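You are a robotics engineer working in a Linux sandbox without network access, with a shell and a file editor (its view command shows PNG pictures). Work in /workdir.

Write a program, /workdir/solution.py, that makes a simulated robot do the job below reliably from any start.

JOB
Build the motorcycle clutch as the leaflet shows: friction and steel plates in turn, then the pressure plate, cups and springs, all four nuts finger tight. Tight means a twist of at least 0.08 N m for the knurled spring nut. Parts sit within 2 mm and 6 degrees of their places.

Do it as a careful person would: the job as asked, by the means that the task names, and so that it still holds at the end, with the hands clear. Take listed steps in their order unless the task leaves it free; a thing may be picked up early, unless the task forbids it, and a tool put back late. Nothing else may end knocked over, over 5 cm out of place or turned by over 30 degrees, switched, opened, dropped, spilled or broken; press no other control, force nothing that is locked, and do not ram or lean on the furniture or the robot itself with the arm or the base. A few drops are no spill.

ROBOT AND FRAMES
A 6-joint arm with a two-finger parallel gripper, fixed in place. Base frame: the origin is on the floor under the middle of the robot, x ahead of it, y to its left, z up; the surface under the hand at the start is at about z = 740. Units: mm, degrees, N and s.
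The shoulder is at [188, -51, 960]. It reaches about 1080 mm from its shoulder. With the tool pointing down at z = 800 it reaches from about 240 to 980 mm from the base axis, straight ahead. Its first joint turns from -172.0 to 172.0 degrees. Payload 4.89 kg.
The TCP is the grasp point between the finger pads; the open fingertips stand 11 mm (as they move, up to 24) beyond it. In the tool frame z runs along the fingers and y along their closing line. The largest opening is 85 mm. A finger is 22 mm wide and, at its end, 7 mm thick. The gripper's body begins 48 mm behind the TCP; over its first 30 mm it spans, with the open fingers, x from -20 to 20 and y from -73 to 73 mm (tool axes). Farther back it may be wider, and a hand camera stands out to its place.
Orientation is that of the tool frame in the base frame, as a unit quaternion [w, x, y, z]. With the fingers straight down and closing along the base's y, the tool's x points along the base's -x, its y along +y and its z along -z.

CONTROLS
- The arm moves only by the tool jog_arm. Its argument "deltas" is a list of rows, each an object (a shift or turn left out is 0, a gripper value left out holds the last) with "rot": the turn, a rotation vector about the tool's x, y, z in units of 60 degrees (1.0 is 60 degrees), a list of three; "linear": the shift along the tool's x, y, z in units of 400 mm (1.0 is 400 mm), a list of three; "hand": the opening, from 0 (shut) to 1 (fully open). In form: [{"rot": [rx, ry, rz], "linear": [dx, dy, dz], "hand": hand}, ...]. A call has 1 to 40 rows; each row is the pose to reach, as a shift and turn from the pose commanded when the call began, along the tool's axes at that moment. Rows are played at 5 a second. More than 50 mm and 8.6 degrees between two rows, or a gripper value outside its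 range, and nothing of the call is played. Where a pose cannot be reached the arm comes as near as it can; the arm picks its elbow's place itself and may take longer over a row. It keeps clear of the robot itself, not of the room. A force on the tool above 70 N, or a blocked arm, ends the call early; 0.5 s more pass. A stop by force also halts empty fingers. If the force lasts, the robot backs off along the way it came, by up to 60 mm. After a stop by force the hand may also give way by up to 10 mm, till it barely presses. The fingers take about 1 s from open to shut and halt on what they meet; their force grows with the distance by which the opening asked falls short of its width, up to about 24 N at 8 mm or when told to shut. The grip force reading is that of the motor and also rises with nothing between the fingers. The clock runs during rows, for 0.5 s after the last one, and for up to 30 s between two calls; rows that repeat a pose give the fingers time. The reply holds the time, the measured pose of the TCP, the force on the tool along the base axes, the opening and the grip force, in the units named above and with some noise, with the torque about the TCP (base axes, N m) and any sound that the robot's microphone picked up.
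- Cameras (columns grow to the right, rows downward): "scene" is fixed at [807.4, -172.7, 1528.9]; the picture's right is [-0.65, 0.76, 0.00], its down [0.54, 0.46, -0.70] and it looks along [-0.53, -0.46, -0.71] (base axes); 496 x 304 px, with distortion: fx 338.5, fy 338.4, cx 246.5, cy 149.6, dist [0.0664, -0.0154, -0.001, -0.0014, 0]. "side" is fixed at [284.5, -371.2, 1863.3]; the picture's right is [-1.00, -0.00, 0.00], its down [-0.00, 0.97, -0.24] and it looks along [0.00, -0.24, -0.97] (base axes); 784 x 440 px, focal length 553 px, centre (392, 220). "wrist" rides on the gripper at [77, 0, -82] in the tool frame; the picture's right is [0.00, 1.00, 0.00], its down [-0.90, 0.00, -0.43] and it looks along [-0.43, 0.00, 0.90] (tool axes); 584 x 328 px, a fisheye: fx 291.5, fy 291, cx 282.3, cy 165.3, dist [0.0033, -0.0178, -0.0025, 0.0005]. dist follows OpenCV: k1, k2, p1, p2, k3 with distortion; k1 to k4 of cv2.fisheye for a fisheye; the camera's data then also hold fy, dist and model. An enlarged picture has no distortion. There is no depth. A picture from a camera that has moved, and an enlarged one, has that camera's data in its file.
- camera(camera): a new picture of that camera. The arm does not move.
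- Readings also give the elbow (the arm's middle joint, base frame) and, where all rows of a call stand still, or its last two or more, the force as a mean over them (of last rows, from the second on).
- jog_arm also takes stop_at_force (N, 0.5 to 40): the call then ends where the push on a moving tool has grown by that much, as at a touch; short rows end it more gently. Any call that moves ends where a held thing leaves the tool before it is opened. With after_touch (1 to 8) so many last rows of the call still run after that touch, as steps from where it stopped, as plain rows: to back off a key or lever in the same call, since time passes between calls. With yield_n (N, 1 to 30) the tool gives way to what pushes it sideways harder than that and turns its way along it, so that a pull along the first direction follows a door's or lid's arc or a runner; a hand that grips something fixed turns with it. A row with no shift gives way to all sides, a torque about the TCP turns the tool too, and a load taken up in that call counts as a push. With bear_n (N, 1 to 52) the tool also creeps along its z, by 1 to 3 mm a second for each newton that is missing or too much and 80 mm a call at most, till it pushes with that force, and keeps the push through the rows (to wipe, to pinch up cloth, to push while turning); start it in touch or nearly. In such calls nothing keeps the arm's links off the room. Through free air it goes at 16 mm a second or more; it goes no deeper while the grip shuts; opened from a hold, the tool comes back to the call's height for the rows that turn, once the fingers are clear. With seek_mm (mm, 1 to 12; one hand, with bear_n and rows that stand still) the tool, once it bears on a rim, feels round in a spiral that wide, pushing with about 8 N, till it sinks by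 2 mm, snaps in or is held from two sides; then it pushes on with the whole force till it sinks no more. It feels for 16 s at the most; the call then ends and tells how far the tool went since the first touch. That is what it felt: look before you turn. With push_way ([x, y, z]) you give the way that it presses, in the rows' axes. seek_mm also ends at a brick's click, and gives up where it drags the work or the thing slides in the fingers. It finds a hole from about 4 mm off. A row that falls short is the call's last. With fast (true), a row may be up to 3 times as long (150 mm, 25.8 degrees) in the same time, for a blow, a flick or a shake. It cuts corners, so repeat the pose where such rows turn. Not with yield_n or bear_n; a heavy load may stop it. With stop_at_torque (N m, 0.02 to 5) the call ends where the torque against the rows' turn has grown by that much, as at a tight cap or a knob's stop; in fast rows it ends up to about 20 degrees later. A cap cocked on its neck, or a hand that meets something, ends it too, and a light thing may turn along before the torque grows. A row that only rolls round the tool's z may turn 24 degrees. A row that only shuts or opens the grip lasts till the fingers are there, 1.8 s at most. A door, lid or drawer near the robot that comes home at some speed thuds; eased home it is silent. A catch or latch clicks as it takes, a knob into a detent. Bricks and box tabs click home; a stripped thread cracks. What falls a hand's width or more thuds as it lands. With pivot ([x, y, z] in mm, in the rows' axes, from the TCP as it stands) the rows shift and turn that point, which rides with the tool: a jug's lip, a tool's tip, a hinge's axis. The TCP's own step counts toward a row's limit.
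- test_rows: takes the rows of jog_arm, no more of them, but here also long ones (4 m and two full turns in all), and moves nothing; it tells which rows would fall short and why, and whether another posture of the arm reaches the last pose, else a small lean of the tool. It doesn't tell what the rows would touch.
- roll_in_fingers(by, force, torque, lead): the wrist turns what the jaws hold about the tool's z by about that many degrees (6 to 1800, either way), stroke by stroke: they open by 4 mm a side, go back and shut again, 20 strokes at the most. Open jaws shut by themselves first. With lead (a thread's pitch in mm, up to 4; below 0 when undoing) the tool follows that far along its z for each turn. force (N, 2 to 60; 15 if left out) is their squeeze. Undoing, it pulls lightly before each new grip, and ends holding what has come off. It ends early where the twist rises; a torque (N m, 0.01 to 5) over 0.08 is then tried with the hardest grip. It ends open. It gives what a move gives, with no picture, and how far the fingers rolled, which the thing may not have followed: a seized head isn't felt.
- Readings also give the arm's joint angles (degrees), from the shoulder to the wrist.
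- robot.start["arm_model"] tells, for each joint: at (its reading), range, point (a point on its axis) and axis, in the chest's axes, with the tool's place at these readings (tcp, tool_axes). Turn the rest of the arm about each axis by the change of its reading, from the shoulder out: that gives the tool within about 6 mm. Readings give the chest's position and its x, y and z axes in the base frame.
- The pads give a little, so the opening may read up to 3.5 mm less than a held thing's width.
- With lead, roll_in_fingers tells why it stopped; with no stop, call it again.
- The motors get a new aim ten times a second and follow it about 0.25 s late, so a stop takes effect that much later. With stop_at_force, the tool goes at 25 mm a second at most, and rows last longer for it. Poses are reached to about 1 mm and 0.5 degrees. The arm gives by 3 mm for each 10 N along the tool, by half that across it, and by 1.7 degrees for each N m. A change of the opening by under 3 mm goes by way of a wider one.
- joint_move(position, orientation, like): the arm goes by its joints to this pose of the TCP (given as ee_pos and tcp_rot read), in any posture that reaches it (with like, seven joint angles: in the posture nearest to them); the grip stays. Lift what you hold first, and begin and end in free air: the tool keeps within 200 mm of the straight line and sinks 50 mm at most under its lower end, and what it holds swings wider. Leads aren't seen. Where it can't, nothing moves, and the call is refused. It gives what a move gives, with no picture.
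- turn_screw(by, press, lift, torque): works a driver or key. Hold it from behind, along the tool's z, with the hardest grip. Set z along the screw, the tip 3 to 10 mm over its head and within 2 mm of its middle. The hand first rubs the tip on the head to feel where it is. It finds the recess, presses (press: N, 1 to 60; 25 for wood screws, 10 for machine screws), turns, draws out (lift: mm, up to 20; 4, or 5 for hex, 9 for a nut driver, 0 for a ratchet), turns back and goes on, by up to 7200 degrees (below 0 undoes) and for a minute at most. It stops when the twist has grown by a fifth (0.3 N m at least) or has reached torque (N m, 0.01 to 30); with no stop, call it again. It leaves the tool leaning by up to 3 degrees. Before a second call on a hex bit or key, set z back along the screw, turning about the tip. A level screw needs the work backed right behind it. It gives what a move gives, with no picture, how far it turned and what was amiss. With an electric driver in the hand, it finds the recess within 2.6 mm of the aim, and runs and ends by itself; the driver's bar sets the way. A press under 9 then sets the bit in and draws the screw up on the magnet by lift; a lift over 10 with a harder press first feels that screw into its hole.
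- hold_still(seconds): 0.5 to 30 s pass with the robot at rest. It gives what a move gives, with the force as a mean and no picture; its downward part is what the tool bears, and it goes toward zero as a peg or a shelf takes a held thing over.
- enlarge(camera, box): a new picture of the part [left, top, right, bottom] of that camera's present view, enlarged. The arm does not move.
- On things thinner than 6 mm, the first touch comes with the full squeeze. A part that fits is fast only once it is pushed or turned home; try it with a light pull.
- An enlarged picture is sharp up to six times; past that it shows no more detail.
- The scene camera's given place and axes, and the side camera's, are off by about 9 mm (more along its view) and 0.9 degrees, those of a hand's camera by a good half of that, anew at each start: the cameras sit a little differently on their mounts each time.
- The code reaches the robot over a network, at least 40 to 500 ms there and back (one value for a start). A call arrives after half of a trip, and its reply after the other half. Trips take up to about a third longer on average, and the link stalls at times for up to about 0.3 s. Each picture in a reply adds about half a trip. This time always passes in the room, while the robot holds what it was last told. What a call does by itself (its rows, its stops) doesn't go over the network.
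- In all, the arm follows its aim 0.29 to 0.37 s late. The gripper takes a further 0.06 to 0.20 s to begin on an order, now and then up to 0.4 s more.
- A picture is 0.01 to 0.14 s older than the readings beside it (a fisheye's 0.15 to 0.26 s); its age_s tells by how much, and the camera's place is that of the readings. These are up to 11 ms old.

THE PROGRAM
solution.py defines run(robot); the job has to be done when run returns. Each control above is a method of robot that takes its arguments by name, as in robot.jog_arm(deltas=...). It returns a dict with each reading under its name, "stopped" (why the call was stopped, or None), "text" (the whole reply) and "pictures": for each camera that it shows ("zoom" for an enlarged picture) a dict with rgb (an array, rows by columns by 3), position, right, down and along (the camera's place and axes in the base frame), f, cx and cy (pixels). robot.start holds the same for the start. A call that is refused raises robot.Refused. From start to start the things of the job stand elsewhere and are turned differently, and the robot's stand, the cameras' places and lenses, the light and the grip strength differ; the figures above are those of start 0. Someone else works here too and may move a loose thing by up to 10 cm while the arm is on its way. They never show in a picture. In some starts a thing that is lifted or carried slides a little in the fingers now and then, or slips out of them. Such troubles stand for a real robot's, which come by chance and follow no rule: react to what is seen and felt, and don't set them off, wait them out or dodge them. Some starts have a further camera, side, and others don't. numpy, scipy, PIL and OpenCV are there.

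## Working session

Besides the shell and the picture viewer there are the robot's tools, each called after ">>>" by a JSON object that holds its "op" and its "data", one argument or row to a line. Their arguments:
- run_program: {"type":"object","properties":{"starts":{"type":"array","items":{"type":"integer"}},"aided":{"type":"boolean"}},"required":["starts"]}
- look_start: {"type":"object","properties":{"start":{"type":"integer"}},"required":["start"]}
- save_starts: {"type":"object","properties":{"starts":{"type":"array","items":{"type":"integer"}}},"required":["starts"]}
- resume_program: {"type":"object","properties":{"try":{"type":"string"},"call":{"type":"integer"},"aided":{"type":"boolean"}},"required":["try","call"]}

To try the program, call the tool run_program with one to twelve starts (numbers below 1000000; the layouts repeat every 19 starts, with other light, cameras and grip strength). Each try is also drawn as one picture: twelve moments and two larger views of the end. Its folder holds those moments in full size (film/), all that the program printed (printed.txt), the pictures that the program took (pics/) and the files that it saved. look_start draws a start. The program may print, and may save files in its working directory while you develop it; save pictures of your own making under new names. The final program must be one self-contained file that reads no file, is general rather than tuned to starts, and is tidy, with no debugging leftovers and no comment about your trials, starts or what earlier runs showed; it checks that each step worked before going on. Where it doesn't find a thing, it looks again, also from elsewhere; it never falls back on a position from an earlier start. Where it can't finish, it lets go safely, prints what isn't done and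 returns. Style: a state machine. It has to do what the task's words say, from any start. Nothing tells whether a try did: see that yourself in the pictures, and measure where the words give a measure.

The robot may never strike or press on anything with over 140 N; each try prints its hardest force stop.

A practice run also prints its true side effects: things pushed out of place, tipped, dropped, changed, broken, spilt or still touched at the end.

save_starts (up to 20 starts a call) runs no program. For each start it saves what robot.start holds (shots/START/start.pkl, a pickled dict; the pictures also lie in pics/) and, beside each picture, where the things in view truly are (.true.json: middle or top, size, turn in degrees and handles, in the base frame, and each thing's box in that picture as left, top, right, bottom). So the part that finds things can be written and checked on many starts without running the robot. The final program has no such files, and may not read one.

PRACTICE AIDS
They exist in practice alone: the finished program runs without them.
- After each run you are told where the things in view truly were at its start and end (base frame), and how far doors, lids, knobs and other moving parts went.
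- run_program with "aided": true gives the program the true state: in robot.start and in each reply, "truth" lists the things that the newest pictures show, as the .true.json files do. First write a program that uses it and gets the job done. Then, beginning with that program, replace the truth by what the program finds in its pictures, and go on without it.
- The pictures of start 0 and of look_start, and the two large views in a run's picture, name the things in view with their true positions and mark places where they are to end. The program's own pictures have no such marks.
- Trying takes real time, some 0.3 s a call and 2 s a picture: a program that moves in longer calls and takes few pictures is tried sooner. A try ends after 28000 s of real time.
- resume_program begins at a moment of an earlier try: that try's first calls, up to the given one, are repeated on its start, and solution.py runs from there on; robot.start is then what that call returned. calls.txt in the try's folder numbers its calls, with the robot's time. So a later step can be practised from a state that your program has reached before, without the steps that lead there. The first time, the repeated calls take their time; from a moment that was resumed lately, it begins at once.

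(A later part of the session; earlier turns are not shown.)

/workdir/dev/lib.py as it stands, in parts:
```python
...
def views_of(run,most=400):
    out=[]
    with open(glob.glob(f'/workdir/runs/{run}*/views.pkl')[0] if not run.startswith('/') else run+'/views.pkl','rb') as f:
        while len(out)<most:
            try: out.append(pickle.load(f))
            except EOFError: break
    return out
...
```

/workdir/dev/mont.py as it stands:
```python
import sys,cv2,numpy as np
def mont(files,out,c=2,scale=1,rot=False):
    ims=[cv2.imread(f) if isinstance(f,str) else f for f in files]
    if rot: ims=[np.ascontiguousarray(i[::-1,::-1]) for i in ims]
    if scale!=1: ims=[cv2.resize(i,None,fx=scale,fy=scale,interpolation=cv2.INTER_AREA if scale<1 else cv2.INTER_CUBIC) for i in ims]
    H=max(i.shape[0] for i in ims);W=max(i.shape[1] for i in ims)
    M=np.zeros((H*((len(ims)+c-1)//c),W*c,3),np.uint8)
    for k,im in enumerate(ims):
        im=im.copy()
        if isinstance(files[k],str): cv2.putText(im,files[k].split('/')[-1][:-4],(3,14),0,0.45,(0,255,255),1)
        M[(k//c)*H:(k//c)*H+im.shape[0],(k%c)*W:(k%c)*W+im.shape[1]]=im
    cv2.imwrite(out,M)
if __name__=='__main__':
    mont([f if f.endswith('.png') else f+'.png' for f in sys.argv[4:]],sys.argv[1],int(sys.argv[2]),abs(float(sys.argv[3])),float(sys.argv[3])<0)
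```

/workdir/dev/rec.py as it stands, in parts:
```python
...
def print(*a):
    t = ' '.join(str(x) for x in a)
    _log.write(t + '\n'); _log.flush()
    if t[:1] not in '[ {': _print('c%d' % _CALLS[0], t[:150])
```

>>> {"op": "run_program", "data": {
  "starts": [15,16],
  "aided": true
}}

```text
start 15: the program ran to its end; ended at 2062 s after 907 calls; force stops 0; side effects: none; picture: runs/022_start15/film.png
truly, at the start (base frame, mm): friction plate middle [395.0, -577.0, 755.0], turned 180.0 degrees; steel clutch plate middle [15.0, -577.0, 754.0], turned -177.0 degrees; friction plate middle [395.0, -747.0, 755.0], turned 176.0 degrees; steel clutch plate middle [15.0, -747.0, 754.0], turned 178.0 degrees; friction plate middle [581.0, -581.0, 755.0], turned -176.0 degrees; steel clutch plate middle [-156.0, -576.0, 754.0], turned -178.0 degrees; friction plate middle [565.0, -747.0, 755.0], turned 177.0 degrees; pressure plate middle [-149.0, -659.0, 766.0], turned -97.0 degrees; spring cup middle [144.0, -650.0, 750.0], turned 149.0 degrees; clutch spring middle [152.0, -841.0, 755.0], turned -118.0 degrees; spring cup middle [210.0, -638.0, 750.0], turned -87.0 degrees; clutch spring middle [280.0, -642.0, 755.0], turned 139.0 degrees; spring cup middle [282.0, -827.0, 750.0], turned -119.0 degrees; clutch spring middle [112.0, -743.0, 755.0], turned -55.0 degrees; spring cup middle [189.0, -502.0, 750.0], turned -166.0 degrees; clutch spring middle [211.0, -840.0, 755.0], turned 66.0 degrees
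truly, at the end (base frame, mm): friction plate middle [205.0, -741.0, 780.0], turned 180.0 degrees; steel clutch plate middle [205.0, -740.0, 784.0], turned 179.0 degrees; friction plate middle [204.0, -740.0, 774.0], turned 180.0 degrees; steel clutch plate middle [205.0, -740.0, 777.0], turned 179.0 degrees; friction plate middle [205.0, -741.0, 793.0], turned -180.0 degrees; steel clutch plate middle [205.0, -741.0, 790.0], turned 180.0 degrees; friction plate middle [205.0, -739.0, 787.0], turned -180.0 degrees; pressure plate middle [206.0, -740.0, 806.0], turned -91.0 degrees; spring cup middle [227.0, -762.0, 791.0], turned 109.0 degrees; clutch spring middle [185.0, -718.0, 798.0], turned -94.0 degrees; spring cup middle [184.0, -718.0, 791.0], turned -79.0 degrees; clutch spring middle [228.0, -718.0, 798.0], turned 123.0 degrees; spring cup middle [228.0, -719.0, 791.0], turned -66.0 degrees; clutch spring middle [183.0, -762.0, 798.0], turned -43.0 degrees; spring cup middle [183.0, -761.0, 791.0], turned -168.0 degrees; clutch spring middle [227.0, -762.0, 798.0], turned 99.0 degrees
c120 DROP #3 steel plate at (-64.0 48.0 109.2 y0.8 t2.2)
c120 carry: slipped (forced)
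c275 DROP #7 pressure plate at (-0.0 -0.0 94.0 y90.0 t0.0)
c275 carry: slipped (forced)
c411 check: the cup does not sit in its place
c429 pick: the fingers hold 8.5 mm, not a cup
c667 DROP #16 nut at (-24.4 29.2 105.1 y0.0 t0.0)
c667 carry: slipped (forced)
c711 DROP #17 nut at (21.9 21.9 98.8 y-0.0 t0.0)
c711 carry: slipped (forced)
c753 DROP #18 nut at (30.1 -2.5 107.3 y-0.0 t0.0)
c753 carry: slipped (forced)
c765 pick: the nut is not where it was
c799 pick: the nut is not where it was
c810 pick: the nut is not where it was
c830 DROP #19 nut at (51.9 -14.5 97.9 y-0.0 t0.1)
c830 carry: slipped (forced)
c852 pick: the nut is not where it was
c863 pick: the nut is not where it was
c874 pick: the nut is not where it was
c907 the clutch is built
c907 END t2062 seated 20 cpu 283 wall 1356

start 16: the program ran to its end; ended at 2991 s after 1157 calls; force stops 0; side effects: none; picture: runs/022_start16/film.png
truly, at the start (base frame, mm): friction plate middle [477.0, 545.0, 755.0], turned -90.0 degrees; steel clutch plate middle [477.0, 165.0, 754.0], turned -87.0 degrees; friction plate middle [647.0, 545.0, 755.0], turned -94.0 degrees; steel clutch plate middle [647.0, 165.0, 754.0], turned -92.0 degrees; friction plate middle [477.0, 735.0, 755.0], turned -87.0 degrees; steel clutch plate middle [476.0, 11.0, 754.0], turned -88.0 degrees; friction plate middle [647.0, 715.0, 755.0], turned -93.0 degrees; pressure plate middle [725.0, 94.0, 760.0], turned 163.0 degrees; spring cup middle [435.0, 338.0, 750.0], turned 22.0 degrees; clutch spring middle [724.0, 409.0, 755.0], turned -63.0 degrees; spring cup middle [443.0, 416.0, 750.0], turned 88.0 degrees; clutch spring middle [757.0, 319.0, 755.0], turned -87.0 degrees; spring cup middle [547.0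, 334.0, 750.0], turned -171.0 degrees; clutch spring middle [715.0, 447.0, 755.0], turned 7.0 degrees; spring cup middle [473.0, 285.0, 750.0], turned -87.0 degrees; clutch spring middle [544.0, 280.0, 755.0], turned -165.0 degrees
truly, at the end (base frame, mm): friction plate middle [640.0, 355.0, 780.0], turned -90.0 degrees; steel clutch plate middle [640.0, 355.0, 777.0], turned -90.0 degrees; friction plate middle [640.0, 355.0, 774.0], turned -135.0 degrees; steel clutch plate middle [639.0, 355.0, 784.0], turned -90.0 degrees; friction plate middle [640.0, 356.0, 793.0], turned -90.0 degrees; steel clutch plate middle [639.0, 355.0, 790.0], turned -90.0 degrees; friction plate middle [640.0, 355.0, 787.0], turned -90.0 degrees; pressure plate middle [640.0, 355.0, 806.0], turned 180.0 degrees; spring cup middle [618.0, 377.0, 791.0], turned -4.0 degrees; clutch spring middle [662.0, 377.0, 798.0], turned -58.0 degrees; spring cup middle [662.0, 333.0, 791.0], turned 83.0 degrees; clutch spring middle [661.0, 333.0, 798.0], turned -140.0 degrees; spring cup middle [619.0, 334.0, 791.0], turned -177.0 degrees; clutch spring middle [618.0, 333.0, 798.0], turned -12.0 degrees; spring cup middle [662.0, 377.0, 791.0], turned -79.0 degrees; clutch spring middle [619.0, 377.0, 798.0], turned 174.0 degrees
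c54 DROP #0 friction plate at (125.3 4.7 101.3 y-48.0 t0.4)
c54 carry: slipped (forced)
c164 carry: stopped in row 2: the held thing left the tool; the commanded pose is now the measured one
c178 carry: stopped in row 10: the held thing left the tool; the commanded pose is now the measured one
c463 pick: the cup is not where it was
c639 DROP #16 nut at (21.9 21.9 98.8 y-90.0 t0.0)
c639 carry: slipped (forced)
c694 DROP #17 nut at (-21.6 32.7 97.4 y-90.0 t0.0)
c694 carry: slipped (forced)
c748 DROP #18 nut at (21.9 -21.9 102.5 y-105.0 t0.0)
c748 carry: slipped (forced)
c1035 DROP #19 nut at (-21.9 -21.9 98.8 y-90.0 t0.0)
c1035 carry: slipped (forced)
c1049 plan: no grip fits the nut
c1057 plan: no grip fits the nut
c1065 plan: no grip fits the nut
c1073 plan: no grip fits the nut
c1081 plan: no grip fits the nut
c1089 plan: no grip fits the nut
c1097 plan: no grip fits the nut
c1105 plan: no grip fits the nut
c1113 plan: no grip fits the nut
c1121 plan: no grip fits the nut
c1129 plan: no grip fits the nut
c1138 plan: no grip fits the nut
c1146 plan: no grip fits the nut
c1155 plan: no grip fits the nut
c1157 not done: nut
c1157 END t2991 seated 19 cpu 741 wall 2254
```

```bash
cd /workdir/runs; awk '/#8 cup/{p=1} p' 022_start15/log.txt | grep -v "fit see_held\|release" | grep -v "^{" | cut -c1-200 | awk '/#12 spring/{q=1} /#16 nut/{q=0} !q'
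```

```text
[c352 t571] inspect #8 cup (5.6 101.8 -0.0 y-0.0 t0.1)
[c354 t573] pick lean 0 sq 1 open 38.0 low 0
    fit pick v79 d [-0.15 -0.02  0.35] [-0.2 -0.1 -0. ] a0.91
[c360 t588] carry 
[c363 t592] insert 
   lowered True [ 0.41 -0.   -1.13] [ 0.3  0.1 -0.4]
[c379 t613] check 
   sits cup (0.2 0.1 0.9 y-0.0 t0.2) a0.81 c1.00
[c382 t616] inspect #9 cup (-61.0 89.5 0.1 y-0.0 t0.1)
[c384 t618] pick lean 0 sq 1 open 38.0 low 0
    fit pick v85 d [0.21 0.06 0.25] [-0.2 -0.  -0. ] a0.89
[c389 t629] carry 
[c392 t634] insert 
   lowered True [-0.51 -0.05  0.03] [-0.3  1.1 -0.3]
[c406 t652] check 
   sits cup (0.1 -0.1 0.4 y0.0 t0.1) a0.32 c0.69
   sits cup (0.4 0.3 -0.8 y0.0 t0.2) a0.36 c0.63
check: the cup does not sit in its place
[c411 t656] recover 
[c411 t656] search 
   sits cup (-1.6 -0.8 -2.2 y-0.0 t0.3) a0.29 c0.50
   sits cup (-0.1 -0.8 1.9 y0.0 t0.2) a0.27 c0.34
   sits cup (-0.1 -0.2 1.3 y-0.0 t0.0) a0.34 c0.82
   strays [array([  14., -172.,   10.]), array([ 28., -16.,  70.]), array([ 22., -22.,  82.]), array([22., 22., 82.]), array([-22., -22.,  82.])]
[c413 t658] search 
[c413 t658] examine cup [  14. -172.   10.]
   stance cup (4.8 -173.5 4.6 y-4.9 t63.8) low -4.5
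   examined -0.00 0.17
[c419 t673] search 
[c419 t673] examine cup [ 28. -16.  70.]
   stance cup (20.6 -22.5 54.2 y8.8 t19.4) low 50.9
   examined 0.35 0.75
[c425 t684] pick lean 0 sq 0 open 38.0 low 0
pick: the fingers hold 8.5 mm, not a cup
[c429 t702] recover 
[c430 t704] inspect #9 cup (20.6 -22.5 54.2 y8.8 t19.4)
[c433 t707] examine cup [ 23. -20.  64.]
   stance cup (20.7 -22.2 53.9 y-21.5 t19.4) low 50.6
   examined 0.34 0.72
[c439 t716] pick lean 0 sq 0 open 38.0 low 0
[c443 t728] carry 
[c446 t734] set_aside lean 20 to (275.0 20.0 3.5 y-8.3 t0.3)
   lowered True [ 0.97 -1.06  0.38] [-0.2  1.2  3.6]
[c451 t742] inspect #9 cup (275.0 20.0 3.5 y-8.3 t0.3)
[c454 t745] examine cup [275.  20.  14.]
   stance cup (275.5 19.2 4.5 y-5.0 t0.4) low 4.5
   examined 0.90 0.76
[c460 t753] pick lean 0 sq 1 open 38.0 low 0
    fit pick v106 d [ 0.04 -0.15 -0.14] [-0.2  0.3 -0. ] a0.67
[c466 t767] carry 
[c469 t772] insert 
   lowered True [ 0.4   0.17 -0.38] [ 0.7 -0.3  0.6]
[c485 t793] check 
   sits cup (0.4 -0.3 0.8 y-0.0 t0.1) a0.74 c0.97
[c488 t796] inspect #10 cup (76.4 -87.6 0.0 y-0.0 t0.0)
[c490 t798] pick lean 0 sq 1 open 38.0 low 0
    fit pick v112 d [-0.06 -0.01  0.54] [-0.1  0.1 -0. ] a0.83
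[c495 t810] carry 
[c498 t815] insert 
   lowered True [-0.16 -0.    0.93] [ 0.2  0.3 -1.4]
[c510 t830] check 
   sits cup (0.4 -1.5 0.6 y-0.0 t0.4) a0.78 c1.00
[c513 t833] inspect #11 cup (-15.6 238.0 0.0 y-0.0 t0.0)
[c515 t836] pick lean 0 sq 1 open 38.0 low 0
    fit pick v118 d [ 0.16 -0.25  0.47] [0.  0.1 0. ] a0.82
[c521 t847] carry 
[c524 t852] insert 
   lowered True [0.13 0.1  0.09] [0.  1.3 0.2]
[c534 t866] check 
   sits cup (0.3 0.2 0.3 y-0.0 t0.3) a0.71 c0.80
[c655 t1032] inspect #16 nut (-54.4 137.6 0.0 y-0.0 t0.0)
[c657 t1035] pick lean 0 sq 1 open 30.4 low 0
    fit pick v149 d [-0.03 -0.13  0.58] [-0.2  0.1  0. ] a0.75
[c662 t1045] carry 
DROP #16 nut at (-24.4 29.2 105.1 y0.0 t0.0)
carry: slipped (forced)
[c667 t1053] recover 
[c667 t1053] search 
   sits nut (-0.1 0.2 -8.2 y0.0 t0.0) a0.41 c0.00
   sits nut (-0.1 0.3 -8.8 y0.0 t0.0) a0.46 c0.00
   sits nut (0.0 0.3 -12.2 y-0.0 t0.0) a0.43 c0.00
   sits nut (-0.1 0.2 -12.9 y-0.0 t0.0) a0.46 c0.00
[c669 t1054] inspect #16 nut (-90.4 96.6 0.0 y-0.0 t0.0)
[c671 t1059] examine nut [-90.  97.   6.]
   stance nut (-90.6 97.2 -0.3 y-7.8 t2.2) low -0.7
   examined 1.26 0.80
[c677 t1070] pick lean 0 sq 1 open 30.4 low 0
    fit pick v155 d [ 0.1  -0.05  0.53] [ 0.1  0.2 -0. ] a0.76
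[c683 t1083] carry 
[c686 t1088] insert 
   lowered True [ 0.17 -0.34  0.32] [-0.3 -0.7  0.8]
[c693 t1095] tighten 
[c696 t1252] check 
   sits nut (0.1 -0.2 0.2 y-0.0 t0.1) a0.68 c0.92
[c699 t1255] inspect #17 nut (14.8 164.1 0.0 y-0.0 t0.0)
[c701 t1257] pick lean 0 sq 1 open 30.4 low 0
    fit pick v160 d [-0.06 -0.11  0.38] [-0.1  0.2 -0. ] a0.81
[c706 t1268] carry 
DROP #17 nut at (21.9 21.9 98.8 y-0.0 t0.0)
carry: slipped (forced)
[c711 t1276] recover 
[c711 t1276] search 
   sits nut (-0.1 -0.0 4.8 y-0.0 t0.0) a0.94 c0.84
   sits nut (0.2 0.2 -13.4 y-0.0 t0.0) a0.46 c0.00
   sits nut (0.1 0.2 -10.3 y-0.0 t0.1) a0.41 c0.00
   strays [array([17., 18., 70.]), array([22., 22., 82.]), array([ 22., -22.,  82.]), array([-22., -22.,  82.])]
[c713 t1278] search 
[c713 t1278] examine nut [17. 18. 70.]
   stance nut (21.8 22.1 80.4 y-5.9 t2.0) low 80.1
   examined 1.26 0.79
[c719 t1286] pick lean 0 sq 1 open 30.4 low 0
    fit pick v165 d [ 0.12 -0.49  0.17] [-0.1  0.1 -0. ] a0.76
[c724 t1297] carry 
[c727 t1300] insert 
   lowered True [ 0.04 -0.19  0.31] [0.7 0.4 0.5]
[c734 t1308] tighten 
[c737 t1467] check 
   sits nut (-0.2 0.1 -0.2 y-0.0 t0.0) a0.88 c0.75
[c740 t1470] inspect #18 nut (81.8 167.1 -0.0 y-0.0 t0.0)
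[c742 t1472] pick lean 0 sq 1 open 30.4 low 0
    fit pick v170 d [ 0.25 -0.04  0.07] [-0.2  0.  -0. ] a0.83
[c748 t1484] carry 
DROP #18 nut at (30.1 -2.5 107.3 y-0.0 t0.0)
carry: slipped (forced)
[c753 t1492] recover 
[c753 t1492] search 
   sits nut (0.2 0.3 -10.5 y-0.0 t0.1) a0.40 c0.00
   sits nut (0.1 0.3 -8.3 y0.0 t0.0) a0.41 c0.00
[c755 t1494] inspect #18 nut (93.0 -1.9 0.0 y-0.0 t0.0)
[c757 t1498] examine nut [93. -2.  6.]
   stance nut (93.0 -2.0 -0.2 y-1.5 t1.1) low -0.4
   examined 1.46 0.77
[c763 t1510] pick lean 0 sq 1 open 30.4 low 0
    fit pick v176 d [ 0.19 -0.13  0.37] [-0.   0.1  0. ] a0.36
pick: the nut is not where it was
[c765 t1517] recover 
[c765 t1517] inspect #18 nut (-76.5 187.4 -0.0 y-0.0 t0.0)
[c768 t1521] pick lean 0 sq 1 open 30.4 low 0
    fit pick v178 d [0.27 0.08 0.31] [-0.1 -0.4 -0. ] a0.93
[c773 t1531] carry 
[c776 t1537] insert 
   lowered True [ 0.22 -0.09  0.14] [0.2 0.1 0.6]
[c783 t1545] tighten 
[c786 t1694] check 
   sits nut (0.1 -0.1 -0.6 y0.0 t0.0) a0.75 c1.00
[c789 t1697] inspect #19 nut (93.1 -2.1 0.0 y-0.0 t0.0)
[c791 t1699] examine nut [93. -2.  6.]
   stance nut (93.3 -2.0 -0.2 y10.4 t0.6) low -0.3
   examined 1.41 0.81
[c797 t1712] pick lean 0 sq 1 open 30.4 low 0
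    fit pick v186 d [0.03 0.01 0.08] [-0.  -0.2 -0. ] a0.33
pick: the nut is not where it was
[c799 t1718] recover 
[c799 t1718] inspect #19 nut (93.2 -2.1 0.0 y-0.0 t0.0)
[c802 t1721] examine nut [93. -2.  6.]
   stance nut (93.4 -2.2 0.3 y-0.1 t0.7) low 0.2
   examined 1.46 0.77
[c808 t1731] pick lean 0 sq 1 open 30.4 low 0
    fit pick v191 d [0.02 0.29 0.56] [ 0.  -0.1  0. ] a0.29
pick: the nut is not where it was
[c810 t1738] recover 
[c810 t1738] inspect #19 nut (93.3 -2.2 0.0 y-0.0 t0.0)
[c813 t1741] examine nut [93. -2.  6.]
   stance nut (93.4 -1.7 -0.1 y-4.6 t1.6) low -0.3
   examined 1.33 0.82
[c819 t1752] pick lean 0 sq 1 open 30.4 low 0
    fit pick v196 d [-0.25 -0.34  0.67] [ 0.1 -0.   0. ] a0.87
[c825 t1769] carry 
DROP #19 nut at (51.9 -14.5 97.9 y-0.0 t0.1)
carry: slipped (forced)
[c830 t1776] recover 
[c830 t1776] search 
   sits nut (0.3 -0.1 -9.7 y0.0 t0.0) a0.50 c0.00
   strays [array([ 22., -22.,  82.])]
[c832 t1778] search 
[c832 t1778] examine nut [ 22. -22.  82.]
   stance nut (20.8 -22.3 60.8 y5.0 t14.4) low 58.7
   examined 0.00 0.61
[c838 t1787] search 
   sits nut (0.2 0.1 -4.9 y-0.0 t0.1) a0.46 c0.00
   strays [array([ 22., -22.,  82.])]
[c840 t1791] search 
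[c842 t1795] inspect #19 nut (93.3 9.8 -0.0 y-0.0 t0.0)
[c844 t1798] examine nut [93. 10.  6.]
   stance nut (93.8 10.0 0.2 y-1.3 t1.7) low -0.0
   examined 1.48 0.77
[c850 t1811] pick lean 0 sq 1 open 30.4 low 0
    fit pick v207 d [-0.7  -0.47 -1.1 ] [0.  0.2 0. ] a0.13
pick: the nut is not where it was
[c852 t1819] recover 
[c852 t1819] inspect #19 nut (93.7 9.8 0.0 y-0.0 t0.0)
[c855 t1822] examine nut [94. 10.  6.]
   stance nut (93.6 10.1 0.0 y10.8 t1.5) low -0.2
   examined 1.30 0.83
[c861 t1832] pick lean 0 sq 1 open 30.4 low 0
    fit pick v212 d [-1.65  0.93 -0.67] [-0.1  0.1 -0. ] a0.23
pick: the nut is not where it was
[c863 t1839] recover 
[c863 t1839] inspect #19 nut (93.6 10.0 0.0 y-0.0 t0.0)
[c866 t1842] examine nut [94. 10.  6.]
   stance nut (94.0 10.0 0.0 y-3.5 t2.0) low -0.3
   examined 1.43 0.81
[c872 t1851] pick lean 0 sq 1 open 30.4 low 0
    fit pick v217 d [-2.1   1.58 -0.25] [-0.1  0.  -0. ] a0.24
pick: the nut is not where it was
[c874 t1858] recover 
[c874 t1858] inspect #19 nut (93.8 9.8 0.0 y-0.0 t0.0)
[c877 t1861] examine nut [94. 10.  6.]
   stance nut (94.1 10.0 -1.1 y3.9 t2.1) low -1.4
   examined 1.31 0.82
[c883 t1870] pick lean 0 sq 1 open 30.4 low 0
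    fit pick v222 d [-0.46 -0.29  0.26] [-0.2 -0.  -0. ] a0.93
[c889 t1887] carry 
[c892 t1892] insert 
   lowered True [-0.03 -0.16 -0.02] [-0.9 -0.8  0.5]
[c899 t1899] tighten 
[c902 t2057] check 
   sits nut (0.1 0.0 -0.5 y-0.0 t0.0) a0.84 c0.84
[c905 t2060] retreat 
the clutch is built
END t2062 seated 20 cpu 283 wall 1356
```

```bash
cd /workdir/runs; awk '/#16 nut/{p=1} p' 022_start16/log.txt | grep -v "fit see_held\|release" | sed "s/'contact_force.*'fingers rolled'/ /" | cut -c1-170 | head -190
```

```text
[c618 t1066] inspect #16 nut (-19.5 251.7 0.0 y-90.0 t0.0)
[c620 t1069] examine nut [-20. 252.   6.]
   stance nut (-19.5 251.7 0.2 y-97.8 t0.7) low 0.1
   examined 1.64 0.76
[c626 t1084] pick lean 0 sq 1 open 30.4 low 0
    fit pick v132 d [-0.31  0.06  0.3 ] [0.  0.2 0. ] a0.96
[c634 t1100] carry 
DROP #16 nut at (21.9 21.9 98.8 y-90.0 t0.0)
carry: slipped (forced)
[c639 t1109] recover 
[c639 t1109] search 
   sits nut (-0.0 0.0 -1.3 y0.0 t0.0) a0.45 c0.00
   sits nut (0.1 -0.0 -2.7 y0.0 t0.0) a0.37 c0.00
   sits nut (0.2 0.2 -8.5 y0.0 t0.1) a0.42 c0.00
   sits nut (-0.0 0.3 -5.2 y-0.0 t0.1) a0.40 c0.00
   strays [array([ 136., -100.,   10.]), array([ 135., -100.,   10.]), array([ 135., -100.,   10.]), array([ 134., -101.,   10.]), array([22., 22., 82.]), array([-22.,  2
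[c641 t1111] search 
[c641 t1111] examine nut [ 136. -100.   10.]
   stance nut (117.3 -104.3 95.0 y-153.8 t76.9) low 86.4
   examined 0.84 0.05
[c647 t1127] search 
[c647 t1127] examine nut [22. 22. 82.]
   stance nut (17.7 39.7 60.6 y-78.5 t5.7) low 59.8
   examined 1.34 0.80
[c653 t1139] pick lean 0 sq 1 open 30.4 low 0
    fit pick v140 d [-0.42 -0.07  0.39] [ 0.1 -0.5  0. ] a0.76
[c659 t1157] carry 
[c662 t1161] insert 
   lowered True [-0.22 -0.03  0.46] [ 1.1 -0.8  0.6]
[c669 t1170] tighten 
{'stopped': None, 'time_s': 1236.0, 'ee_pos': [620.4, 376.8, 847.0],  : 1040.0, 'strokes': 7}
{'stopped': None, 'time_s': 1299.4, 'ee_pos': [620.8, 377.1, 846.8],  : 900.0, 'strokes': 6}
{'stopped': 'the twist at the wrist rose to the torque asked for', 'time_s': 1335.0, 'ee_pos': [620.8, 377.1, 847.1],  : 205.0, 'strokes': 4}
[c672 t1335] check 
   sits nut (0.0 -0.1 -0.2 y-0.0 t0.0) a0.89 c0.00
[c675 t1338] inspect #17 nut (-25.8 151.2 0.0 y-90.0 t0.0)
[c677 t1340] examine nut [-26. 151.   6.]
   stance nut (-25.9 151.3 0.4 y-105.7 t0.9) low 0.2
   examined 1.57 0.79
[c684 t1358] pick lean 0 sq 1 open 30.4 low 0
    fit pick v148 d [-0.21  0.03  0.34] [ 0.   0.3 -0. ] a0.89
[c689 t1371] carry 
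DROP #17 nut at (-21.6 32.7 97.4 y-90.0 t0.0)
carry: slipped (forced)
[c694 t1379] recover 
[c694 t1379] search 
   sits nut (0.2 -0.0 -2.2 y0.0 t0.0) a0.57 c0.00
   sits nut (-0.1 0.3 -6.5 y-0.0 t0.1) a0.40 c0.00
   sits nut (-0.3 0.2 -10.0 y0.0 t0.0) a0.46 c0.00
[c696 t1381] inspect #17 nut (-34.6 107.7 -0.0 y-90.0 t0.0)
[c698 t1385] examine nut [-35. 108.   6.]
   stance nut (-35.3 108.2 -0.0 y-77.3 t1.9) low -0.3
   examined 1.47 0.75
[c707 t1414] pick lean 0 sq 1 open 30.4 low 0
    fit pick v154 d [0.3  0.17 0.51] [-0.1 -0.1  0. ] a0.93
[c712 t1425] carry 
[c715 t1430] insert 
   lowered True [ 0.09  0.16 -0.11] [-0.6 -0.5  0.4]
[c723 t1440] tighten 
{'stopped': None, 'time_s': 1504.1, 'ee_pos': [617.7, 332.6, 847.6],  : 910.0, 'strokes': 6}
{'stopped': None, 'time_s': 1568.3, 'ee_pos': [617.7, 332.9, 844.7],  : 900.0, 'strokes': 6}
{'stopped': 'the twist at the wrist rose to the torque asked for', 'time_s': 1605.1, 'ee_pos': [618.0, 332.4, 844.0],  : 302.0, 'strokes': 4}
[c726 t1605] check 
   sits nut (0.1 0.0 -0.1 y-0.0 t0.0) a0.91 c0.12
[c729 t1608] inspect #18 nut (47.5 153.1 -0.0 y-90.0 t0.0)
[c731 t1611] examine nut [ 48. 153.   6.]
   stance nut (47.5 153.1 0.3 y-73.4 t1.1) low 0.1
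   examined 1.58 0.76
[c737 t1625] pick lean 0 sq 1 open 30.4 low 0
    fit pick v162 d [-0.08  0.08  0.41] [ 0.2  0.2 -0. ] a0.89
[c743 t1639] carry 
DROP #18 nut at (21.9 -21.9 102.5 y-105.0 t0.0)
carry: slipped (forced)
[c748 t1648] recover 
[c748 t1648] search 
   sits nut (0.2 0.1 -4.2 y-0.0 t0.1) a0.49 c0.00
   sits nut (0.1 -0.0 -1.4 y0.0 t0.0) a0.51 c0.00
   strays [array([ 145., -118.,   10.]), array([ 145., -117.,   10.]), array([ 145., -116.,   10.]), array([ 145., -115.,   10.]), array([ 22., -22.,  82.]), array([-22.,
[c750 t1650] search 
[c750 t1650] examine nut [ 145. -118.   10.]
   stance nut (132.0 -111.9 96.2 y-88.1 t61.9) low 88.5
   examined 0.63 0.13
[c757 t1663] search 
[c757 t1663] examine nut [ 22. -22.  82.]
   stance nut (42.2 -65.9 85.5 y-78.0 t46.6) low 79.3
   examined 0.78 0.07
[c763 t1675] search 
[c763 t1675] examine nut [-22. -22.  82.]
   stance nut (-36.2 -17.8 97.1 y-68.6 t66.6) low 89.1
   examined 0.01 0.28
[c769 t1687] search 
   sits nut (0.2 0.2 -3.9 y-0.0 t0.1) a0.48 c0.00
   sits nut (-0.1 0.1 -2.6 y-0.0 t0.0) a0.46 c0.00
   strays [array([  96., -123.,   10.]), array([  95., -123.,   10.]), array([  95., -122.,   10.]), array([  95., -121.,   10.]), array([-22., -22.,  82.]), array([ 22.,
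[c771 t1692] search 
[c771 t1692] examine nut [  96. -123.   10.]
   stance nut (69.3 -102.0 78.5 y-69.1 t33.9) low 73.7
   examined 0.54 0.05
[c777 t1708] search 
   strays [array([ 233., -103.,   10.]), array([ 233., -102.,   10.]), array([ 233., -101.,   10.]), array([ 232., -103.,   10.])]
[c779 t1712] search 
[c779 t1712] examine nut [ 233. -103.   10.]
   stance nut (221.1 -112.7 10.7 y89.3 t83.3) low 1.7
   examined 0.75 0.01
[c786 t1725] search 
   strays []
[c788 t1730] search 
   strays [array([  13., -113.,   10.]), array([  13., -112.,   10.]), array([  13., -111.,   10.]), array([  13., -110.,   10.])]
[c790 t1735] search 
[c790 t1735] examine nut [  13. -113.   10.]
   stance nut (12.2 -108.5 4.1 y-97.5 t62.1) low -3.6
   examined 0.17 0.03
[c796 t1752] search 
   strays [array([88., 97., 10.]), array([88., 98., 10.]), array([88., 99., 10.]), array([ 88., 100.,  10.])]
[c799 t1759] search 
[c799 t1759] examine nut [88. 97. 10.]
   stance nut (94.3 109.4 18.4 y-78.4 t60.0) low 11.0
   examined 0.47 0.10
[c806 t1773] search 
   strays []
[c808 t1778] search 
   strays [array([111., -29.,  10.]), array([112.,   1.,  10.]), array([107.,  81.,  10.]), array([110.,  38.,  10.])]
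[c810 t1783] search 
[c810 t1783] examine nut [111. -29.  10.]
   stance nut (102.1 -63.0 96.6 y-79.7 t37.8) low 91.4
   examined 0.10 0.00
[c816 t1798] search 
[c816 t1798] examine nut [112.   1.  10.]
   stance nut (70.1 0.8 27.1 y-88.6 t76.7) low 18.4
   examined -0.01 0.33
[c822 t1815] search 
[c822 t1815] examine nut [107.  81.  10.]
   stance nut (123.5 119.0 73.7 y-76.9 t25.4) low 70.0
   examined 0.14 0.02
[c828 t1828] search 
[c828 t1828] examine nut [110.  38.  10.]
   stance nut (135.1 42.2 81.7 y-87.2 t52.8) low 74.9
   examined 0.38 0.04
[c835 t1842] search 
   strays [array([-113.,  -13.,   10.]), array([ -52., -112.,   10.])]
[c837 t1849] search 
[c837 t1849] examine nut [-113.  -13.   10.]
   stance nut (-147.0 -22.8 75.7 y-97.0 t69.3) low 67.4
   examined 0.24 0.15
[c844 t1864] search 
[c844 t1864] examine nut [ -52. -112.   10.]
   stance nut (-22.9 -105.4 10.4 y-82.2 t70.2) low 2.1
   examined 0.53 0.03
[c850 t1878] search 
   strays [array([-89., 124.,  10.]), array([-95.,  92.,  10.]), array([-108.,   50.,   10.]), array([-108.,   70.,   10.])]
[c852 t1883] search 
[c852 t1883] examine nut [-89. 124.  10.]
   stance nut (-82.4 120.7 103.4 y-83.5 t46.1) low 97.3
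   examined -0.04 0.05
[c858 t1894] search 
[c858 t1894] examine nut [-95.  92.  10.]
   stance nut (-114.2 102.2 79.9 y-74.2 t69.0) low 71.8
   examined 0.75 0.00
[c864 t1906] search 
[c864 t1906] examine nut [-108.   50.   10.]
   stance nut (-144.8 60.3 72.3 y-94.3 t70.6) low 64.0
   examined 0.21 0.15
[c870 t1919] search 
[c870 t1919] examine nut [-108.   70.   10.]
   stance nut (-105.1 48.8 4.5 y-82.5 t67.7) low -3.6
   examined 0.16 0.38
[c876 t1931] search 
   strays [array([ 84., 135.,  10.]), array([ 84., 136.,  10.]), array([ 84., 137.,  10.]), array([ 83., 129.,  10.])]
[c878 t1937] search 
[c878 t1937] examine nut [ 84. 135.  10.]
   stance nut (114.4 155.5 81.7 y-45.6 t63.9) low 73.9
   examined 0.41 0.00
[c885 t1953] search 
   strays [array([ 95., 222.,  10.]), array([ 95., 222.,  10.]), array([ 95., 223.,  10.]), array([ 95., 224.,  10.])]
[c887 t1959] search 
[c887 t1959] examine nut [ 95. 222.  10.]
   stance nut (105.9 215.0 3.3 y-72.0 t65.7) low -4.6
   examined 0.23 0.02
[c893 t1971] search 
   strays [array([-101.,  167.,   10.]), array([-78., 112.,  10.])]
[c895 t1976] search 
[c895 t1976] examine nut [-101.  167.   10.]
   stance nut (-81.5 195.0 86.2 y-61.7 t62.5) low 78.6
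   examined 0.67 0.01
[c902 t1990] search 
[c902 t1990] examine nut [-78. 112.  10.]
   stance nut (-101.6 116.3 66.4 y-84.6 t51.2) low 59.8
   examined 0.49 0.04
[c909 t2009] search 
   strays [array([ 542., -125.,   10.]), array([ 542., -124.,   10.]), array([ 542., -123.,   10.]), array([ 542., -122.,   10.])]
```

```bash
cd /workdir/runs; awk '/c909 /{p=1} p' 022_start16/log.txt | grep -v "fit see_held\|release" | sed "s/'contact_force.*'fingers rolled'/ /" | cut -c1-170 | head -110; cd ../dev; cat sv.py; python3 - <<'EOF'
from lib import *
for r in ('022_start15','022_start16'):
    D=views_of(r,1000); print(r,D[-1]['tint']); print(' '.join('%d:%s:%d'%(d['n'],d['tag'][:4],d['t']) for d in D if (r[-1]=='5' and 630<d['t']<730) or (r[-1]=='6' and (1100<d['t']<1345 or d['t']>2300))))
EOF
```

```text
[c909 t2009] search 
   strays [array([ 542., -125.,   10.]), array([ 542., -124.,   10.]), array([ 542., -123.,   10.]), array([ 542., -122.,   10.])]
[c911 t2016] search 
[c911 t2016] examine nut [ 542. -125.   10.]
   stance nut (561.5 -118.7 23.2 y-98.9 t26.0) low 19.5
   examined 1.76 0.00
[c917 t2025] search 
   strays [array([535., 131.,  10.]), array([535., 132.,  10.]), array([535., 133.,  10.]), array([535., 134.,  10.])]
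[c919 t2031] search 
[c919 t2031] examine nut [535. 131.  10.]
   stance nut (561.4 135.1 43.7 y-78.3 t18.7) low 41.0
   examined 2.06 0.00
[c926 t2042] search 
   strays [array([-334., -160.,   10.]), array([-359., -117.,   10.])]
[c928 t2051] search 
[c928 t2051] examine nut [-334. -160.   10.]
   stance nut (-328.7 -148.0 105.0 y-62.9 t58.5) low 97.6
   examined -0.01 0.02
[c934 t2062] search 
[c934 t2062] examine nut [-359. -117.   10.]
   stance nut (-356.2 -114.0 105.4 y-98.3 t42.5) low 99.7
   examined -0.01 0.01
[c940 t2074] search 
   strays []
[c942 t2079] search 
   strays [array([510., 120.,  10.]), array([534., 216.,  10.]), array([456., 131.,  10.]), array([538., 173.,  10.])]
[c944 t2087] search 
[c944 t2087] examine nut [510. 120.  10.]
   stance nut (524.5 127.7 28.9 y-61.3 t23.4) low 25.5
   examined 2.03 0.00
[c950 t2098] search 
[c950 t2098] examine nut [534. 216.  10.]
   stance nut (549.9 199.0 72.3 y116.0 t44.7) low 66.3
   examined 1.48 0.00
[c956 t2107] search 
[c956 t2107] examine nut [456. 131.  10.]
   stance nut (477.8 109.7 60.6 y122.9 t61.2) low 53.1
   examined 1.07 0.02
[c963 t2119] search 
[c963 t2119] examine nut [538. 173.  10.]
   stance nut (569.4 150.1 52.1 y-92.1 t39.8) low 46.7
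   examined 0.96 0.00
[c970 t2129] search 
   strays []
[c972 t2138] search 
   sits nut (0.2 0.1 -11.7 y-0.0 t0.0) a0.37 c0.00
   sits nut (0.2 0.2 -9.5 y-0.0 t0.1) a0.48 c0.00
   strays [array([99., 90., 10.]), array([ 99., 105.,  10.]), array([ 61., 107.,  10.]), array([33., 36., 70.]), array([ 22., -22.,  82.]), array([-22., -22.,  82.])]
[c974 t2145] search 
[c974 t2145] examine nut [99. 90. 10.]
   stance nut (112.1 120.6 91.2 y-97.5 t60.1) low 83.8
   examined -0.17 0.16
[c980 t2158] search 
[c980 t2158] examine nut [ 99. 105.  10.]
   stance nut (116.6 134.6 79.9 y-107.8 t32.0) low 75.5
   examined 0.70 -0.00
[c987 t2172] search 
[c987 t2172] examine nut [ 61. 107.  10.]
   stance nut (70.0 139.1 79.6 y-97.7 t53.7) low 72.7
   examined 0.67 0.00
[c994 t2187] search 
[c994 t2187] examine nut [33. 36. 70.]
   stance nut (34.1 35.9 60.7 y-90.1 t4.2) low 60.0
   examined 1.44 0.80
[c1000 t2199] pick lean 0 sq 1 open 30.4 low 0
    fit pick v282 d [-0.34  0.01 -0.11] [-0.3 -0.1  0. ] a0.59
[c1006 t2214] carry 
[c1009 t2218] insert 
   lowered True [-0.5   0.41 -0.26] [ 1.4 -0.8  0.2]
[c1016 t2228] tighten 
{'stopped': None, 'time_s': 2296.1, 'ee_pos': [662.5, 376.5, 847.9],  : 1170.0, 'strokes': 7}
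{'stopped': None, 'time_s': 2358.9, 'ee_pos': [662.5, 376.5, 846.7],  : 900.0, 'strokes': 6}
{'stopped': 'the twist at the wrist rose to the torque asked for', 'time_s': 2383.9, 'ee_pos': [662.6, 376.4, 846.8],  : 84.0, 'strokes': 3}
[c1019 t2384] check 
   sits nut (-0.1 -0.0 -0.4 y-0.0 t0.1) a0.90 c0.67
[c1022 t2387] inspect #19 nut (-140.5 260.6 0.0 y-90.0 t0.0)
[c1024 t2390] pick lean 0 sq 1 open 30.4 low 0
    fit pick v287 d [0.08 0.03 0.19] [-0.2 -0.1  0. ] a0.93
[c1030 t2403] carry 
DROP #19 nut at (-21.9 -21.9 98.8 y-90.0 t0.0)
carry: slipped (forced)
[c1035 t2413] recover 
[c1035 t2413] search 
   sits nut (0.0 -0.0 -1.0 y0.0 t0.0) a0.55 c0.00
   strays [array([ 102., -112.,   10.]), array([ 102., -111.,   10.]), array([ 102., -110.,   10.]), array([ 102., -109.,   10.]), array([-22., -22.,  82.])]
[c1037 t2415] search 
[c1037 t2415] examine nut [ 102. -112.   10.]
   stance nut (86.7 -113.1 100.8 y78.4 t73.6) low 92.3
   examined 0.04 0.14
[c1043 t2428] search 
[c1043 t2428] examine nut [-22. -22.  82.]
   stance nut (-29.9 -3.1 60.3 y-96.5 t5.0) low 59.6
   examined 1.10 0.82
plan: no grip fits the nut
[c1049 t2441] recover 
[c1049 t2441] inspect #19 nut (-30.2 -2.7 60.3 y-90.0 t0.0)
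[c1051 t2469] examine nut [-30.  -3.  66.]
   stance nut (-30.2 -3.2 60.4 y-93.8 t5.0) low 59.6
   examined 1.46 0.80
plan: no grip fits the nut
[c1057 t2480] recover 
[c1057 t2480] inspect #19 nut (-30.4 -2.8 60.3 y-90.0 t0.0)
[c1059 t2504] examine nut [-30.  -3.  66.]
   stance nut (-30.3 -2.8 60.4 y-82.4 t3.4) low 59.9
   examined 1.42 0.75
plan: no grip fits the nut
[c1065 t2515] recover 
[c1065 t2515] inspect #19 nut (-30.5 -2.6 60.4 y-90.0 t0.0)
[c1067 t2542] examine nut [-30.  -3.  67.]
   stance nut (-30.4 -3.2 60.5 y-85.6 t4.5) low 59.9
# show views: sv.py run n1 n2 ... [-c cols] ; draws the state's models
from lib import *
import argparse
ap=argparse.ArgumentParser(); ap.add_argument('run'); ap.add_argument('n',nargs='+',type=int); ap.add_argument('-c',type=int,default=2); ap.add_argument('-s',type=float,default=1); ap.add_argument('-m',action='store_true'); ap.add_argument('-o',default='/workdir/v/a.png')
a=ap.parse_args(); D=views_of(a.run); K={k.name:k for k in (FRICTION,STEEL,PRESSURE,CUP,SPRING,NUT)}
ims=[]
for n in a.n:
    d=D[n]; v=mkview(d); im=bgr(v).copy()
    if a.m and d['state']:
        for p in d['state']['loose']:
            draw(v,moved(p['frame'],facing_edges(v,K[p['kind']],p['frame'])),im)
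        h=d['state']['job'].get('held')
        if h is not None:
            f=v.tool@h; draw(v,moved(f,facing_edges(v,K[d['state']['part']['kind']],f)),im,(255,0,255))
    ims.append(label(im,'%d %s t%.0f'%(d['n'],d['tag'],d['t'])))
tile(ims,a.o,a.c,a.s)
022_start15 [1.   1.02 0.98]
86:inse:633 87:inse:638 88:inse:649 89:chec:654 90:chec:655 91:sear:657 92:exam:662 93:exam:667 94:exam:673 95:exam:678 96:exam:681 97:exam:684 98:insp:707 99:exam:710 100:exam:713 101:exam:716
022_start16 [1. 1. 1.]
133:sear:1110 134:exam:1118 135:exam:1122 136:exam:1127 137:exam:1133 138:exam:1136 139:exam:1139 140:pick:1148 141:inse:1161 142:inse:1167 143:chec:1337 144:insp:1340 285:chec:2386 286:insp:2389 287:pick:2395 288:sear:2414 289:exam:2419 290:exam:2424 291:exam:2428 292:exam:2434 293:exam:2437 294:exam:2440 295:insp:2468 296:exam:2473 297:exam:2476 298:exam:2479 299:insp:2503 300:exam:2508 301:exam:2511 302:exam:2515 303:insp:2542 304:exam:2546 305:exam:2549 306:exam:2552 307:insp:2582 308:exam:2587 309:exam:2591 310:exam:2594 311:insp:2625 312:exam:2629 313:exam:2632 314:exam:2635 315:insp:2666 316:exam:2670 317:exam:2673 318:exam:2677 319:insp:2707 320:exam:2712 321:exam:2715 322:exam:2718 323:insp:2748 324:exam:2753 325:exam:2757 326:exam:2760 327:insp:2792 328:exam:2796 329:exam:2800 330:exam:2803 331:insp:2828 332:exam:2831 333:exam:2835 334:exam:2838 335:insp:2865 336:exam:2869 337:exam:2872 338:exam:2876 339:insp:2906 340:exam:2911 341:exam:2914 342:exam:2917 343:insp:2948 344:exam:2953 345:exam:2956 346:exam:2961 347:retr:2990
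```

```bash
cd /workdir/dev; python3 sv.py 022_start15 88 89 90 95 96 97 176 186 207 -c 3 -o /workdir/v/a.png; python3 sv.py 022_start16 133 137 143 144 288 292 293 294 134 -c 3 -o /workdir/v/b.png
```

```text
(no output)
```

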